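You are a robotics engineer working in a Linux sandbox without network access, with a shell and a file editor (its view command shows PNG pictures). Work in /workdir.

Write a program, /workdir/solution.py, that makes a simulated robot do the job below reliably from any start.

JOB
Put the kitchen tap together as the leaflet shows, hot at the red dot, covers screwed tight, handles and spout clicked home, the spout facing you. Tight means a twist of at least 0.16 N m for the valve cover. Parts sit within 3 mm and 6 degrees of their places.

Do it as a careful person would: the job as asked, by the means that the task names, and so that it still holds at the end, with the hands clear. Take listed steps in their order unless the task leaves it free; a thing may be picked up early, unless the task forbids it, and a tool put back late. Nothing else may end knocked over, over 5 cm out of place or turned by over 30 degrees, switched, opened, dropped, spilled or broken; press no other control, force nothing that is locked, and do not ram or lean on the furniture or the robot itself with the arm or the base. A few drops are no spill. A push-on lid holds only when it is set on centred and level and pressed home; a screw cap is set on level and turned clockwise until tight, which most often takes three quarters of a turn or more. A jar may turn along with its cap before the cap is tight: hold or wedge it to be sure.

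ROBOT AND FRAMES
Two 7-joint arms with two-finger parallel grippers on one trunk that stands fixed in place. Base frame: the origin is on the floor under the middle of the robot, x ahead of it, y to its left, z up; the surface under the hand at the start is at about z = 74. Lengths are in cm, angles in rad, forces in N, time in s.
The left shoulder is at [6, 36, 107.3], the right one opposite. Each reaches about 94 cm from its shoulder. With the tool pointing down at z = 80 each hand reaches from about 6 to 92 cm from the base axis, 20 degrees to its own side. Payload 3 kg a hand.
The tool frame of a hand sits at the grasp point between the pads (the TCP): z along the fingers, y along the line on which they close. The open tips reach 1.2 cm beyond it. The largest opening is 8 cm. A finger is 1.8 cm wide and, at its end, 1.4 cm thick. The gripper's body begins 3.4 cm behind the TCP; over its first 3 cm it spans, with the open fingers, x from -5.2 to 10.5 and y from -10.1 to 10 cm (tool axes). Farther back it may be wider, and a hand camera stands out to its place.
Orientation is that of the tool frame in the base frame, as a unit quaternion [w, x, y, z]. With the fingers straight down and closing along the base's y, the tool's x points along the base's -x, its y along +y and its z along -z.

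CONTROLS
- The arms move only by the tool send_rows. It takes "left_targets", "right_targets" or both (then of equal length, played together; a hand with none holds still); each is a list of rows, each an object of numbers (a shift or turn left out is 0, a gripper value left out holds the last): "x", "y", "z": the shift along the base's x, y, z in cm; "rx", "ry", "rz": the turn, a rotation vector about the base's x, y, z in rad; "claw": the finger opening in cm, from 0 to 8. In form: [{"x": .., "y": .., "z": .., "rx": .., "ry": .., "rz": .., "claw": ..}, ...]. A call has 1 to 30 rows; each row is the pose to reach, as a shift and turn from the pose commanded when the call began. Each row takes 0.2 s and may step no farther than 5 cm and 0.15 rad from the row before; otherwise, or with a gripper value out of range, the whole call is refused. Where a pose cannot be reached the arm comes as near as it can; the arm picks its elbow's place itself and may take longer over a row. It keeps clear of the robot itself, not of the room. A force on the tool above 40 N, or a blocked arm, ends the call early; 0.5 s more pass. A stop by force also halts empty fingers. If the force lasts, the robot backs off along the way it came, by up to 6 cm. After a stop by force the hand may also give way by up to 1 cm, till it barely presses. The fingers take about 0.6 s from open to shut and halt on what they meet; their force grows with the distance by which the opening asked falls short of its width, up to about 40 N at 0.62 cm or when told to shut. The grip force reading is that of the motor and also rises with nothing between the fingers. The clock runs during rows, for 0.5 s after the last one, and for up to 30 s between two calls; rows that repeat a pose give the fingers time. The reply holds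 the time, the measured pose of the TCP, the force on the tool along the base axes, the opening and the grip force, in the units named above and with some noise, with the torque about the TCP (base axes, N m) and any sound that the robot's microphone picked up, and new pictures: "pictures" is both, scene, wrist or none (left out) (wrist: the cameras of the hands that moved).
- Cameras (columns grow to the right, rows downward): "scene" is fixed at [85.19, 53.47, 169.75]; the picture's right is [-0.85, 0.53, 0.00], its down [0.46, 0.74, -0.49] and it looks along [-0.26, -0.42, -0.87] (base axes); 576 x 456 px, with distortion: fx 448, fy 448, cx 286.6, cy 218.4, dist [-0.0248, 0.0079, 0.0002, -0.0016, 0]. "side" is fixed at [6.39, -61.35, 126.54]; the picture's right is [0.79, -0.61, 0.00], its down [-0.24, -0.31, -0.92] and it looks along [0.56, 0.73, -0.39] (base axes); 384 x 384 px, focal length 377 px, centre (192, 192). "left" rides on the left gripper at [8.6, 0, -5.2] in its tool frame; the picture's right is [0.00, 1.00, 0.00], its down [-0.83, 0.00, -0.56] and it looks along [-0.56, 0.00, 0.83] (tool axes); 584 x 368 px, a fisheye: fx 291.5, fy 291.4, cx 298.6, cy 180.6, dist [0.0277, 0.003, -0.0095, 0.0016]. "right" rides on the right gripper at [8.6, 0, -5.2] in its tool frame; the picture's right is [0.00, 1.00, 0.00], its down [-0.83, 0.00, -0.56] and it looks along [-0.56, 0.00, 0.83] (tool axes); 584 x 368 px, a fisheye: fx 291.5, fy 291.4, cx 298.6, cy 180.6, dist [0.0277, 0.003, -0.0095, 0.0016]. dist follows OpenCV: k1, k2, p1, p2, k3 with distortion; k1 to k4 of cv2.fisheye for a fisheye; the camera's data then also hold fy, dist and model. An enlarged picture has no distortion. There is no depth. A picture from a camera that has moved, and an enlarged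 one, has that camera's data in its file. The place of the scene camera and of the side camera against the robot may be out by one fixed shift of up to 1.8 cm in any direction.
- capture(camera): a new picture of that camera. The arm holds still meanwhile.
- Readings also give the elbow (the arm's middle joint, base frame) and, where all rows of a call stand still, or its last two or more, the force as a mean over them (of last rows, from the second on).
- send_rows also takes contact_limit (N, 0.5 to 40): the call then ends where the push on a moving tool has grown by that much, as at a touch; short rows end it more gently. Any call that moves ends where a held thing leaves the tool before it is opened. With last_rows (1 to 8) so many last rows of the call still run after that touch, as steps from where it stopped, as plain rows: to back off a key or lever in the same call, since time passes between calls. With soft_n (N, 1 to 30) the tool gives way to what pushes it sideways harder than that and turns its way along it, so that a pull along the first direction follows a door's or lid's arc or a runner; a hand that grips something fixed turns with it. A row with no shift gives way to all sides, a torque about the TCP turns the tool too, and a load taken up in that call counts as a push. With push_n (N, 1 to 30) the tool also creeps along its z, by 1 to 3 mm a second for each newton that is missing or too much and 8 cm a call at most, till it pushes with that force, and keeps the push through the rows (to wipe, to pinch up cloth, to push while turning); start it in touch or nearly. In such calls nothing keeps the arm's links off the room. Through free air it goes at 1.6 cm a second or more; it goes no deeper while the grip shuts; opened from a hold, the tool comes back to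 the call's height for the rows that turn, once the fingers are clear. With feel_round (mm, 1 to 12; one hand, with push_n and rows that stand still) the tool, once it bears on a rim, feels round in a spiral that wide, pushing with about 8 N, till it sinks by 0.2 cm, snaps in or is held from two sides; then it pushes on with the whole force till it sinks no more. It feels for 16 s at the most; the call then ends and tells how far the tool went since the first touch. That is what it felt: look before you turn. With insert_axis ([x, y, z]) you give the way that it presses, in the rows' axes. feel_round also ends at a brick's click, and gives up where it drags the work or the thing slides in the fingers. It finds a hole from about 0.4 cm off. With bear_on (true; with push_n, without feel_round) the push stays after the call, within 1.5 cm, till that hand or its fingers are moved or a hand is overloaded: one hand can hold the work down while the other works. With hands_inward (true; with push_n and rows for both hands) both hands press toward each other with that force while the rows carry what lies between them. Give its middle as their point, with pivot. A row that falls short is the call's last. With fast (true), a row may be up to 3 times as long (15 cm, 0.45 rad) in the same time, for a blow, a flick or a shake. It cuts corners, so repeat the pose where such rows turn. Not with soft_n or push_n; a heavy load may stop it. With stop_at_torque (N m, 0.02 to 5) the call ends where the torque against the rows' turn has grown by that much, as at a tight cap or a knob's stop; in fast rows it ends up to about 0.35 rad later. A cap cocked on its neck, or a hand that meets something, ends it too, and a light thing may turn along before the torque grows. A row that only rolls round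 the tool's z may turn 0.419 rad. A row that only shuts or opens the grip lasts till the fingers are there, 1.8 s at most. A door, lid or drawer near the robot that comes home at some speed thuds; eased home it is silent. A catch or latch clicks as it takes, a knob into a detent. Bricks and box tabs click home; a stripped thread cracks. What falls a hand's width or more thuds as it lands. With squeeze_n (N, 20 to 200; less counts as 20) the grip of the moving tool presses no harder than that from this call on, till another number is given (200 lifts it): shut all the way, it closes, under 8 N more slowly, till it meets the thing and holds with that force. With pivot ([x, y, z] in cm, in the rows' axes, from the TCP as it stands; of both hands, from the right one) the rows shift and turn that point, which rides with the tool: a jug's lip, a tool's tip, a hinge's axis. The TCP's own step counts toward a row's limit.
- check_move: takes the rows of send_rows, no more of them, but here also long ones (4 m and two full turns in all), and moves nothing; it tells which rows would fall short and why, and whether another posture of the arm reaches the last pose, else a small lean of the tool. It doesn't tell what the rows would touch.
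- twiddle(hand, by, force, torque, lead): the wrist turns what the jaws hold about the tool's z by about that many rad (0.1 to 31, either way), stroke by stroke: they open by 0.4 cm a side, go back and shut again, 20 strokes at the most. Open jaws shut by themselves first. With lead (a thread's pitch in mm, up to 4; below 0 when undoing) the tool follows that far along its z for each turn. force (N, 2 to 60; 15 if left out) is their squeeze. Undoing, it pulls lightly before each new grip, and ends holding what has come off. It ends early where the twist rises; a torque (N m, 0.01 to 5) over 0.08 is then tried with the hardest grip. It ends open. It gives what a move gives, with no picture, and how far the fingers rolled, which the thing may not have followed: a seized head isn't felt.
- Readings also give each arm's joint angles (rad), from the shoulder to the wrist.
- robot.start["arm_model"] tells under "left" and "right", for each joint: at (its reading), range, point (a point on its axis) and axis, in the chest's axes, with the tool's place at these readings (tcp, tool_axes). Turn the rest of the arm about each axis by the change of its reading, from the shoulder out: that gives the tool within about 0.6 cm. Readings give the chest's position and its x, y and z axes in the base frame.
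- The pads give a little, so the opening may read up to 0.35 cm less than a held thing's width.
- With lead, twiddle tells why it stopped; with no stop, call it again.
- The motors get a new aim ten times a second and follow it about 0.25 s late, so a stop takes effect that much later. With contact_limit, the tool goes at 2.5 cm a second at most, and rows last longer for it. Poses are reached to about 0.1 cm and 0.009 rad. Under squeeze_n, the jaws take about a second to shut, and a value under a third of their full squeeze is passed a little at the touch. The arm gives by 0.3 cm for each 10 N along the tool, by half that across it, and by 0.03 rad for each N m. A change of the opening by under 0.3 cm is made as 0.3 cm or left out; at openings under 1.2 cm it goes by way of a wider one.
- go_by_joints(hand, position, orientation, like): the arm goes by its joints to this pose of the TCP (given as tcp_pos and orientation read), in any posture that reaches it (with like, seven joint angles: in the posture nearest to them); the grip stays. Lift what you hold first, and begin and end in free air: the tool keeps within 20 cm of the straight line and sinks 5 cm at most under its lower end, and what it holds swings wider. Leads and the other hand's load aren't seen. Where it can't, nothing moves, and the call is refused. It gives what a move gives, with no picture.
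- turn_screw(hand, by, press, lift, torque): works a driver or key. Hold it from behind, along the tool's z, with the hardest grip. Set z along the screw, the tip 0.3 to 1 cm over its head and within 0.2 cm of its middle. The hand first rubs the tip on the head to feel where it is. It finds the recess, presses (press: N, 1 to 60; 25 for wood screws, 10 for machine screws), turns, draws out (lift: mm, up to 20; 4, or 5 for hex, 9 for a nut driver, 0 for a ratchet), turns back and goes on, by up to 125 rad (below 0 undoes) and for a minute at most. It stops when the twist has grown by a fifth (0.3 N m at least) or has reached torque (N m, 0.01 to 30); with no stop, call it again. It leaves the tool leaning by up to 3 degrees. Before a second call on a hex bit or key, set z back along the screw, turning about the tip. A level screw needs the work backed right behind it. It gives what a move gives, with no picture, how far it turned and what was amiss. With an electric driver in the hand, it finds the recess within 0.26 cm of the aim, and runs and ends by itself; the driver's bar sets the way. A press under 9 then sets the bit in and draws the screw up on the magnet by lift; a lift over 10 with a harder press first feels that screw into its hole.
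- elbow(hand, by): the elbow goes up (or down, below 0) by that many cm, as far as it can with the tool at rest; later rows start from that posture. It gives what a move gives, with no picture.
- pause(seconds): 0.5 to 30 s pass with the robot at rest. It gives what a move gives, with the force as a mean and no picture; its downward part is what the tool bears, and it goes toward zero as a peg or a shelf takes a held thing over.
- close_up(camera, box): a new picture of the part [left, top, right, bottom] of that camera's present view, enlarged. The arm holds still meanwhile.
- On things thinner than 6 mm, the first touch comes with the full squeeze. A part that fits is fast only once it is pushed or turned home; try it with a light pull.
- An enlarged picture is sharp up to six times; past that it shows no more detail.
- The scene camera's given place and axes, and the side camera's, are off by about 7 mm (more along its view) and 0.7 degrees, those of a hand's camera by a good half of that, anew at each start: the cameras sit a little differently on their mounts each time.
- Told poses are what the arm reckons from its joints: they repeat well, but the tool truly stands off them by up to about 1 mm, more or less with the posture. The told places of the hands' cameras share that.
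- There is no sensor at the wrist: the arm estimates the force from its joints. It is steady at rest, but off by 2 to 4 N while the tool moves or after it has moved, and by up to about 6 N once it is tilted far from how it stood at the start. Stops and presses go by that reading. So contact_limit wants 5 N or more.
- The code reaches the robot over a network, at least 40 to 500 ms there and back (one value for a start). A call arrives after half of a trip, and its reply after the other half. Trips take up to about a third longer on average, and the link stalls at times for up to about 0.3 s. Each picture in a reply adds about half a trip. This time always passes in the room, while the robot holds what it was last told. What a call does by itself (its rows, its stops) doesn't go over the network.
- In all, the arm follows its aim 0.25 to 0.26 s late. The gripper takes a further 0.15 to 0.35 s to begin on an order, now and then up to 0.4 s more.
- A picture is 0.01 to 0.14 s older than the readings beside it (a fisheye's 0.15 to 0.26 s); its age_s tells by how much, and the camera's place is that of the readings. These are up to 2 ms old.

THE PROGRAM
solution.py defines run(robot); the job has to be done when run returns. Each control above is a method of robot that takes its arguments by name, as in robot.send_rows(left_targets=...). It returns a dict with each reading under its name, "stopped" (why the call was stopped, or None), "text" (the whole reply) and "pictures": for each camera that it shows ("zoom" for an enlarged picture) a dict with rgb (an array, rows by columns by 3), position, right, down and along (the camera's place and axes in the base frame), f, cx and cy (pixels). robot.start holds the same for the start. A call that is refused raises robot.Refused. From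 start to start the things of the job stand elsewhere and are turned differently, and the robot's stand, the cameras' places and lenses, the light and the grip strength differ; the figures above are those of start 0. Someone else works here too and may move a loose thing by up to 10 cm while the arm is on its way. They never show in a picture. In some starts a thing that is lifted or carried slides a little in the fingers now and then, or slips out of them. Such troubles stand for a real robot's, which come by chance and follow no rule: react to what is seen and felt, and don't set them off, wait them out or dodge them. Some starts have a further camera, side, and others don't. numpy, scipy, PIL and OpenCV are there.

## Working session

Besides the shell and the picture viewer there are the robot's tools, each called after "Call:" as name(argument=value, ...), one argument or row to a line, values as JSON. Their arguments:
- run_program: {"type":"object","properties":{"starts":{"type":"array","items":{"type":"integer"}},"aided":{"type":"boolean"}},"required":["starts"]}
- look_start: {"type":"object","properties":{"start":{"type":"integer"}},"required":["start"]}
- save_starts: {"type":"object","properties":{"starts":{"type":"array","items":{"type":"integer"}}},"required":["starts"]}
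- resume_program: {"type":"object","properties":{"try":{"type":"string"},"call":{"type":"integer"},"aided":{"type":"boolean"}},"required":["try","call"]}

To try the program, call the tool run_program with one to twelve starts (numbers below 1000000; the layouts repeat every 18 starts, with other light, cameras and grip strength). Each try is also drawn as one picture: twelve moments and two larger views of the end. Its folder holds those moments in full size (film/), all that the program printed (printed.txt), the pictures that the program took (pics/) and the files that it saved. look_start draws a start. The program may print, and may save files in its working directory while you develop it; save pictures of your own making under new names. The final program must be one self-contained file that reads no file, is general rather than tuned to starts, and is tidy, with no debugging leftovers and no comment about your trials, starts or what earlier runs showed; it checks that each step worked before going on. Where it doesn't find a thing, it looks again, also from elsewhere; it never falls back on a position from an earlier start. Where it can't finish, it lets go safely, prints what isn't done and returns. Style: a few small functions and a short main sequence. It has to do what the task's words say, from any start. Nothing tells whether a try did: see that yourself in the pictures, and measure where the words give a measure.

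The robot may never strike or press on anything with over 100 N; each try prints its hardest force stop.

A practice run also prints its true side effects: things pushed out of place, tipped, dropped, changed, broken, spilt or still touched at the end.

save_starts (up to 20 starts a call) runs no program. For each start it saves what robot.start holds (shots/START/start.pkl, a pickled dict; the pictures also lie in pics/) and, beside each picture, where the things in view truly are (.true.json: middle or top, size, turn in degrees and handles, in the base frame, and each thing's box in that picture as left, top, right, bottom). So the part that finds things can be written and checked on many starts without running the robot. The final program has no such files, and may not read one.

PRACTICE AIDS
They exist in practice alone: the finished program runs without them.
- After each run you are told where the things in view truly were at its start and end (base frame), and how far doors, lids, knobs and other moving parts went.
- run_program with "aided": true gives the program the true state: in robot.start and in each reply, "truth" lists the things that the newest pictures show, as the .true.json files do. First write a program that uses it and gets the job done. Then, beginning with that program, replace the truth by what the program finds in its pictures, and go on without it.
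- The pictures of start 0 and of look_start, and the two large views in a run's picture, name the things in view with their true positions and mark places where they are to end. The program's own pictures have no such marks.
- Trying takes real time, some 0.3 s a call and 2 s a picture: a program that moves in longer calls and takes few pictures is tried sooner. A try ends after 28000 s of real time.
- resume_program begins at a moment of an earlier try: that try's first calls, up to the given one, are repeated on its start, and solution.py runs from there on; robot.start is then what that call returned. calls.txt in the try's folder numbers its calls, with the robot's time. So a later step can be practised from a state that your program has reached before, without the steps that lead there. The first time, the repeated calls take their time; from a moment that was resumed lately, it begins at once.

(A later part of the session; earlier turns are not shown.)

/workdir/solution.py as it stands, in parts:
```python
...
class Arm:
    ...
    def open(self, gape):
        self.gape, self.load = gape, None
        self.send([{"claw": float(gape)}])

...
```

Call:
run_program(
  starts=[1209,1210,1211,1212,1213,1214,1215,1216,1217,1218,1219,1220],
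)

```text
start 1209: the program ran to its end; ended at 792 s after 286 calls; force stops 0; side effects: none; picture: runs/096_start1209/film.png
truly, at the start (base frame, cm): hot tap valve middle [54.3, 22.9, 77.0], turned -173.0 degrees; cold tap valve middle [85.6, 39.5, 77.0], turned -60.0 degrees; spout bush middle [76.8, 1.1, 75.4], turned 126.0 degrees; valve cover middle [66.8, 37.0, 75.3], turned 18.0 degrees; hot tap handle middle [58.1, -15.2, 75.6], turned 84.0 degrees; valve cover middle [52.8, 32.0, 75.3], turned -119.0 degrees; cold tap handle middle [41.5, -7.8, 75.6], turned -30.0 degrees; tap spout middle [77.1, -25.2, 75.2], turned -118.0 degrees; tap leaflet middle [93.0, 14.5, 87.3], turned -86.0 degrees
truly, at the end (base frame, cm): hot tap valve middle [64.5, 11.5, 85.5], turned 151.0 degrees; cold tap valve middle [64.5, -3.5, 85.5], turned -88.0 degrees; spout bush middle [64.6, 4.0, 83.3], turned 115.0 degrees; valve cover middle [64.5, 11.5, 85.1], turned 12.0 degrees; hot tap handle middle [64.5, 11.5, 88.6], turned 91.0 degrees; valve cover middle [64.5, -3.5, 85.1], turned -140.0 degrees; cold tap handle middle [64.5, -3.5, 88.6], turned -90.0 degrees; tap spout middle [58.5, 4.0, 91.9], turned -90.0 degrees
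The tap is together.

start 1210: the program ran to its end; ended at 827 s after 312 calls; force stops 0; side effects: none; picture: runs/096_start1210/film.png
truly, at the start (base frame, cm): hot tap valve middle [86.1, -15.3, 77.0], turned 139.0 degrees; cold tap valve middle [84.6, -4.3, 77.0], turned 180.0 degrees; spout bush middle [55.5, -6.2, 75.4], turned -160.0 degrees; valve cover middle [81.1, 25.4, 75.3], turned 35.0 degrees; hot tap handle middle [56.1, -19.7, 75.6], turned -100.0 degrees; valve cover middle [71.6, 23.6, 75.3], turned 119.0 degrees; cold tap handle middle [51.0, -38.0, 75.6], turned 77.0 degrees; tap spout middle [84.3, -33.0, 75.2], turned -126.0 degrees
truly, at the end (base frame, cm): hot tap valve middle [74.5, 1.6, 85.5], turned 156.0 degrees; cold tap valve middle [74.5, -13.4, 85.5], turned 90.0 degrees; spout bush middle [74.6, -6.0, 83.3], turned -175.0 degrees; valve cover middle [74.5, 1.5, 85.1], turned 7.0 degrees; hot tap handle middle [74.5, 1.6, 88.6], turned -90.0 degrees; valve cover middle [74.5, -13.5, 85.1], turned 132.0 degrees; cold tap handle middle [74.5, -13.4, 88.6], turned 91.0 degrees; tap spout middle [68.5, -6.0, 91.9], turned -90.0 degrees
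The tap is together.

start 1211: the program ran to its end; ended at 871 s after 331 calls; force stops 0; side effects: none; picture: runs/096_start1211/film.png
truly, at the start (base frame, cm): hot tap valve middle [64.0, 13.6, 77.0], turned -170.0 degrees; cold tap valve middle [64.3, 2.6, 77.0], turned 85.0 degrees; spout bush middle [57.7, -10.9, 75.4], turned -105.0 degrees; valve cover middle [91.4, 26.7, 75.3], turned -160.0 degrees; hot tap handle middle [59.5, -19.7, 75.6], turned -93.0 degrees; valve cover middle [68.4, 35.2, 75.3], turned 111.0 degrees; cold tap handle middle [63.1, -29.9, 75.6], turned 43.0 degrees; tap spout middle [79.9, -31.5, 75.2], turned -129.0 degrees
truly, at the end (base frame, cm): hot tap valve middle [74.5, 6.5, 85.5], turned 151.0 degrees; cold tap valve middle [74.5, -8.5, 85.5], turned 149.0 degrees; spout bush middle [74.6, -1.0, 83.2], turned -119.0 degrees; valve cover middle [74.5, -8.5, 85.1], turned 101.0 degrees; hot tap handle middle [74.5, 6.5, 88.6], turned -89.0 degrees; valve cover middle [74.5, 6.5, 85.1], turned 100.0 degrees; cold tap handle middle [74.5, -8.5, 88.6], turned 1.0 degrees; tap spout middle [68.5, -0.9, 91.9], turned -91.0 degrees
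Trying again: the cover in the jaws is not as it should be.
Trying again: the cover slipped out of the fingers.
The tap is together.

start 1212: the program ran to its end; ended at 1010 s after 416 calls; force stops 1, the hardest at 42 N; side effects: none; picture: runs/096_start1212/film.png
truly, at the start (base frame, cm): hot tap valve middle [80.2, 18.1, 77.0], turned 54.0 degrees; cold tap valve middle [49.8, 30.3, 77.0], turned 89.0 degrees; spout bush middle [64.5, 27.2, 75.4], turned 70.0 degrees; valve cover middle [78.4, 32.1, 75.3], turned -23.0 degrees; hot tap handle middle [59.8, -15.9, 75.6], turned 75.0 degrees; valve cover middle [63.1, 39.5, 75.3], turned -31.0 degrees; cold tap handle middle [71.1, -23.2, 75.6], turned -177.0 degrees; tap spout middle [83.4, -23.6, 75.2], turned -129.0 degrees
truly, at the end (base frame, cm): hot tap valve middle [74.6, 11.5, 85.5], turned 90.0 degrees; cold tap valve middle [74.4, -3.5, 85.5], turned 90.0 degrees; spout bush middle [74.4, 4.0, 83.2], turned 75.0 degrees; valve cover middle [74.5, -3.5, 85.1], turned -164.0 degrees; hot tap handle middle [74.6, 11.5, 88.6], turned 90.0 degrees; valve cover middle [74.5, 11.5, 85.1], turned -50.0 degrees; cold tap handle middle [74.4, -3.5, 88.6], turned -179.0 degrees; tap spout middle [68.5, 4.0, 91.9], turned -90.0 degrees
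Trying again: the cover is not where it was.
Trying again: the cover slipped out of the fingers.
Trying again: the cover slipped out of the fingers.
Trying again: the cover slipped out of the fingers.
The tap is together.

start 1213: the program ran to its end; ended at 847 s after 323 calls; force stops 1, the hardest at 40 N; side effects: none; picture: runs/096_start1213/film.png
truly, at the start (base frame, cm): hot tap valve middle [59.7, 15.2, 77.0], turned -42.0 degrees; cold tap valve middle [80.7, 10.1, 77.0], turned 34.0 degrees; spout bush middle [71.4, 49.3, 75.4], turned -3.0 degrees; valve cover middle [92.6, 31.3, 75.3], turned 84.0 degrees; hot tap handle middle [46.9, 0.2, 75.6], turned 57.0 degrees; valve cover middle [81.9, 38.1, 75.3], turned -119.0 degrees; cold tap handle middle [55.5, -19.7, 75.6], turned -18.0 degrees; tap spout middle [76.5, -23.1, 75.2], turned -130.0 degrees
truly, at the end (base frame, cm): hot tap valve middle [69.5, 16.5, 85.5], turned -149.0 degrees; cold tap valve middle [69.5, 1.5, 85.5], turned 150.0 degrees; spout bush middle [69.5, 8.9, 83.3], turned -1.0 degrees; valve cover middle [69.5, 1.5, 85.1], turned -173.0 degrees; hot tap handle middle [69.5, 16.5, 88.6], turned 90.0 degrees; valve cover middle [69.5, 16.5, 85.1], turned -147.0 degrees; cold tap handle middle [69.5, 1.5, 88.6], turned 0.0 degrees; tap spout middle [63.5, 9.0, 91.9], turned -90.0 degrees
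Trying again: the cover is not where it was.
The tap is together.

start 1214: the program ran to its end; ended at 830 s after 348 calls; force stops 1, the hardest at 40 N; side effects: none; picture: runs/096_start1214/film.png
truly, at the start (base frame, cm): hot tap valve middle [46.2, 27.8, 77.0], turned -15.0 degrees; cold tap valve middle [54.3, -3.3, 77.0], turned 62.0 degrees; spout bush middle [42.9, -7.9, 75.4], turned -141.0 degrees; valve cover middle [78.8, 18.7, 75.3], turned -74.0 degrees; hot tap handle middle [52.8, -19.6, 75.6], turned 133.0 degrees; valve cover middle [68.0, 42.3, 75.3], turned -90.0 degrees; cold tap handle middle [56.2, -31.3, 75.6], turned 94.0 degrees; tap spout middle [73.5, -27.5, 75.2], turned -133.0 degrees
truly, at the end (base frame, cm): hot tap valve middle [64.5, 6.5, 85.5], turned -24.0 degrees; cold tap valve middle [64.5, -8.5, 85.5], turned 89.0 degrees; spout bush middle [64.6, -0.9, 83.3], turned -176.0 degrees; valve cover middle [64.5, -8.5, 85.1], turned -119.0 degrees; hot tap handle middle [64.5, 6.5, 88.6], turned -180.0 degrees; valve cover middle [64.5, 6.5, 85.1], turned -120.0 degrees; cold tap handle middle [64.5, -8.5, 88.6], turned 90.0 degrees; tap spout middle [58.5, -1.0, 91.9], turned -90.0 degrees
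Trying again: the valve slipped out of the fingers.
Trying again: the handle is not where it was.
The tap is together.

start 1215: the program ran to its end; ended at 805 s after 317 calls; force stops 0; side effects: none; picture: runs/096_start1215/film.png
truly, at the start (base frame, cm): hot tap valve middle [63.5, -9.5, 77.0], turned 67.0 degrees; cold tap valve middle [64.1, 8.8, 77.0], turned -17.0 degrees; spout bush middle [68.4, 21.6, 75.4], turned -141.0 degrees; valve cover middle [83.8, 22.8, 75.3], turned -159.0 degrees; hot tap handle middle [47.0, -8.3, 75.6], turned -137.0 degrees; valve cover middle [78.6, 31.9, 75.3], turned -179.0 degrees; cold tap handle middle [55.3, -27.3, 75.6], turned -136.0 degrees; tap spout middle [82.4, -38.2, 75.2], turned -154.0 degrees
truly, at the end (base frame, cm): hot tap valve middle [74.6, 1.5, 85.5], turned 57.0 degrees; cold tap valve middle [74.5, -13.5, 85.5], turned -30.0 degrees; spout bush middle [74.5, -6.1, 83.2], turned 151.0 degrees; valve cover middle [74.5, -13.5, 85.1], turned -160.0 degrees; hot tap handle middle [74.6, 1.5, 88.6], turned -90.0 degrees; valve cover middle [74.5, 1.5, 85.1], turned 103.0 degrees; cold tap handle middle [74.5, -13.5, 88.6], turned 180.0 degrees; tap spout middle [68.5, -6.0, 91.9], turned -90.0 degrees
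Trying again: the bush has slid too far in the jaws.
The tap is together.

start 1216: the program ran to its end; ended at 853 s after 298 calls; force stops 0; side effects: none; picture: runs/096_start1216/film.png
truly, at the start (base frame, cm): hot tap valve middle [63.7, 47.8, 77.0], turned 149.0 degrees; cold tap valve middle [47.3, 23.3, 77.0], turned -106.0 degrees; spout bush middle [83.9, 32.4, 75.4], turned 14.0 degrees; valve cover middle [67.5, 39.7, 75.3], turned 172.0 degrees; hot tap handle middle [49.0, -22.7, 75.6], turned -156.0 degrees; valve cover middle [47.6, 36.4, 75.3], turned -94.0 degrees; cold tap handle middle [57.8, -21.8, 75.6], turned 88.0 degrees; tap spout middle [70.7, -16.7, 75.2], turned -121.0 degrees
truly, at the end (base frame, cm): hot tap valve middle [64.5, 16.6, 85.5], turned 90.0 degrees; cold tap valve middle [64.5, 1.5, 85.5], turned -150.0 degrees; spout bush middle [64.5, 9.0, 83.3], turned -6.0 degrees; valve cover middle [64.5, 16.5, 85.1], turned 160.0 degrees; hot tap handle middle [64.5, 16.6, 88.6], turned -90.0 degrees; valve cover middle [64.5, 1.5, 85.1], turned -119.0 degrees; cold tap handle middle [64.5, 1.5, 88.6], turned 90.0 degrees; tap spout middle [58.5, 9.0, 91.9], turned -90.0 degrees
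Trying again: the handle is not where it was.
The tap is together.

start 1217: the program ran to its end; ended at 791 s after 303 calls; force stops 0; side effects: none; picture: runs/096_start1217/film.png
truly, at the start (base frame, cm): hot tap valve middle [63.8, 29.1, 77.0], turned 56.0 degrees; cold tap valve middle [53.5, 7.3, 77.0], turned -71.0 degrees; spout bush middle [86.3, 24.4, 75.4], turned -80.0 degrees; valve cover middle [82.7, 45.8, 75.3], turned -98.0 degrees; hot tap handle middle [58.1, -3.6, 75.6], turned -24.0 degrees; valve cover middle [74.9, 39.2, 75.3], turned -154.0 degrees; cold tap handle middle [66.1, -14.4, 75.6], turned 36.0 degrees; tap spout middle [82.2, -16.2, 75.2], turned -124.0 degrees
truly, at the end (base frame, cm): hot tap valve middle [74.6, 16.5, 85.5], turned 31.0 degrees; cold tap valve middle [74.4, 1.5, 85.5], turned -30.0 degrees; spout bush middle [74.6, 9.0, 83.3], turned -66.0 degrees; valve cover middle [74.5, 16.5, 85.1], turned -149.0 degrees; hot tap handle middle [74.6, 16.5, 88.6], turned 0.0 degrees; valve cover middle [74.5, 1.5, 85.1], turned 171.0 degrees; cold tap handle middle [74.4, 1.5, 88.6], turned 0.0 degrees; tap spout middle [68.5, 8.9, 91.9], turned -89.0 degrees
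The tap is together.

start 1218: the program ran to its end; ended at 764 s after 284 calls; force stops 0; side effects: none; picture: runs/096_start1218/film.png
truly, at the start (base frame, cm): hot tap valve middle [61.6, 27.5, 77.0], turned 63.0 degrees; cold tap valve middle [68.7, 28.6, 77.0], turned 86.0 degrees; spout bush middle [58.1, -8.2, 75.4], turned 156.0 degrees; valve cover middle [86.4, 34.2, 75.3], turned 38.0 degrees; hot tap handle middle [58.8, -16.3, 75.6], turned -65.0 degrees; valve cover middle [74.6, 37.7, 75.3], turned -62.0 degrees; cold tap handle middle [46.6, -23.1, 75.6], turned 23.0 degrees; tap spout middle [74.2, -32.4, 75.2], turned -122.0 degrees
truly, at the end (base frame, cm): hot tap valve middle [69.5, 6.5, 85.5], turned -28.0 degrees; cold tap valve middle [69.5, -8.5, 85.5], turned 90.0 degrees; spout bush middle [69.6, -0.9, 83.3], turned 153.0 degrees; valve cover middle [69.5, -8.5, 85.1], turned -10.0 degrees; hot tap handle middle [69.5, 6.5, 88.6], turned -2.0 degrees; valve cover middle [69.5, 6.5, 85.1], turned -87.0 degrees; cold tap handle middle [69.5, -8.5, 88.6], turned 0.0 degrees; tap spout middle [63.5, -1.0, 91.9], turned -90.0 degrees
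The tap is together.

start 1219: the program ran to its end; ended at 741 s after 297 calls; force stops 0; side effects: none; picture: runs/096_start1219/film.png
truly, at the start (base frame, cm): hot tap valve middle [47.2, 22.3, 77.0], turned -173.0 degrees; cold tap valve middle [78.5, 26.3, 77.0], turned 89.0 degrees; spout bush middle [55.1, 9.6, 75.4], turned -127.0 degrees; valve cover middle [73.3, 48.7, 75.3], turned -20.0 degrees; hot tap handle middle [50.3, 1.9, 75.6], turned -2.0 degrees; valve cover middle [60.0, 45.5, 75.3], turned -100.0 degrees; cold tap handle middle [54.7, -11.1, 75.6], turned -99.0 degrees; tap spout middle [70.8, -16.1, 75.2], turned -119.0 degrees; tap leaflet middle [93.4, 15.0, 87.3], turned -86.0 degrees
truly, at the end (base frame, cm): hot tap valve middle [64.5, 21.5, 85.5], turned -151.0 degrees; cold tap valve middle [64.5, 6.5, 85.5], turned -29.0 degrees; spout bush middle [64.6, 14.0, 83.3], turned -93.0 degrees; valve cover middle [64.5, 21.5, 85.1], turned -50.0 degrees; hot tap handle middle [64.5, 21.5, 88.6], turned 3.0 degrees; valve cover middle [64.5, 6.5, 85.1], turned -148.0 degrees; cold tap handle middle [64.5, 6.5, 88.6], turned -90.0 degrees; tap spout middle [58.5, 14.0, 91.9], turned -90.0 degrees
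Trying again: the bush is not where it was.
The tap is together.

start 1220: the program ran to its end; ended at 708 s after 285 calls; force stops 0; side effects: none; picture: runs/096_start1220/film.png
truly, at the start (base frame, cm): hot tap valve middle [71.1, -2.7, 77.0], turned 150.0 degrees; cold tap valve middle [76.6, 8.2, 77.0], turned 118.0 degrees; spout bush middle [50.1, -3.2, 75.4], turned 33.0 degrees; valve cover middle [78.3, 20.8, 75.3], turned 137.0 degrees; hot tap handle middle [48.6, -18.4, 75.6], turned 114.0 degrees; valve cover middle [68.4, 25.7, 75.3], turned 69.0 degrees; cold tap handle middle [42.8, -30.6, 75.6], turned 19.0 degrees; tap spout middle [72.5, -35.4, 75.2], turned -150.0 degrees
truly, at the end (base frame, cm): hot tap valve middle [64.5, 1.6, 85.5], turned 29.0 degrees; cold tap valve middle [64.5, -13.5, 85.5], turned 90.0 degrees; spout bush middle [64.6, -6.0, 83.3], turned 5.0 degrees; valve cover middle [64.5, -13.5, 85.1], turned 63.0 degrees; hot tap handle middle [64.5, 1.6, 88.6], turned 90.0 degrees; valve cover middle [64.5, 1.5, 85.1], turned 47.0 degrees; cold tap handle middle [64.5, -13.5, 88.6], turned 0.0 degrees; tap spout middle [58.5, -6.0, 91.9], turned -90.0 degrees
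The tap is together.
```

```bash
cd /workdir && md5sum solution.py && wc -l solution.py && python3 -c "import ast;ast.parse(open('solution.py').read());print('parses')" && grep -nE "open\(|pickle|truth|imwrite|\.save\(|np\.load" solution.py; tail -60 solution.py
```

```text
3ba799beaa08af5fd32d49555caf2605  solution.py
1704 solution.py
parses
766:    def open(self, gape):
1332:    arm.open(width + GAPE)
1392:    arm.open(max(arm.gape, arm.reading("opening") + 1))
1544:    arm.open(opening)
1563:    arm.open(COVER.width + GAPE)
1654:            arm.open(arm.gape)
        arm.untwist()
        arm.lift_elbow()
        if arm.load:
            held = Part(arm.load.kind, arm.pose @ arm.load.pose)
            bench.fitted = {key: part for key, part in bench.fitted.items()
                            if part.kind is not held.kind or norm(part.middle[:2] - held.middle[:2]) > 2 or part.fast}
            arm.back_off()
            set_down(bench, arm, plan_return(bench, arm))
        elif arm.pose[2, 3] < TABLE + 30 and bench.post_y:
            arm.open(arm.gape)
            arm.back_off()
            bench.look_over(arm)


def install_next(bench):
    """Do the first step of the leaflet that is not done."""
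    step = bench.to_do[0]
    if step not in bench.fitted:
        fetch(bench, *step)
    make_fast(bench, *step)
    bench.to_do.remove(step)


def persist(bench, step, *arguments):
    """Do a step, and try it again after a mishap."""
    for attempt in range(8):
        try:
            if attempt:
                recover(bench)
            return step(bench, *arguments)
        except (Trouble, bench.robot.Refused) as trouble:
            print(f"Trying again: {trouble}.")
    raise Stuck("a step failed again and again")


def withdraw(bench):
    """Leave nothing in the hands, and take them clear."""
    if any(arm.load for arm in bench.arms):
        recover(bench)
    for arm in bench.arms:
        bench.park(arm)


def run(robot):
    bench = Bench(robot)
    try:
        persist(bench, Bench.measure)
        persist(bench, Bench.survey)
        while bench.to_do:
            persist(bench, install_next)
        for place in ("hot", "cold"):
            persist(bench, square_up, place)
        print("The tap is together.")
    except Stuck as reason:
        left = ", ".join(f"{place} {kind.name}" for kind, place in bench.to_do)
        print(f"Stopped: {reason}. Not done: {left or 'the last check of the handles'}.")
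    try:
        persist(bench, withdraw)
    except Stuck:
        print("The hands could not be taken clear.")
```

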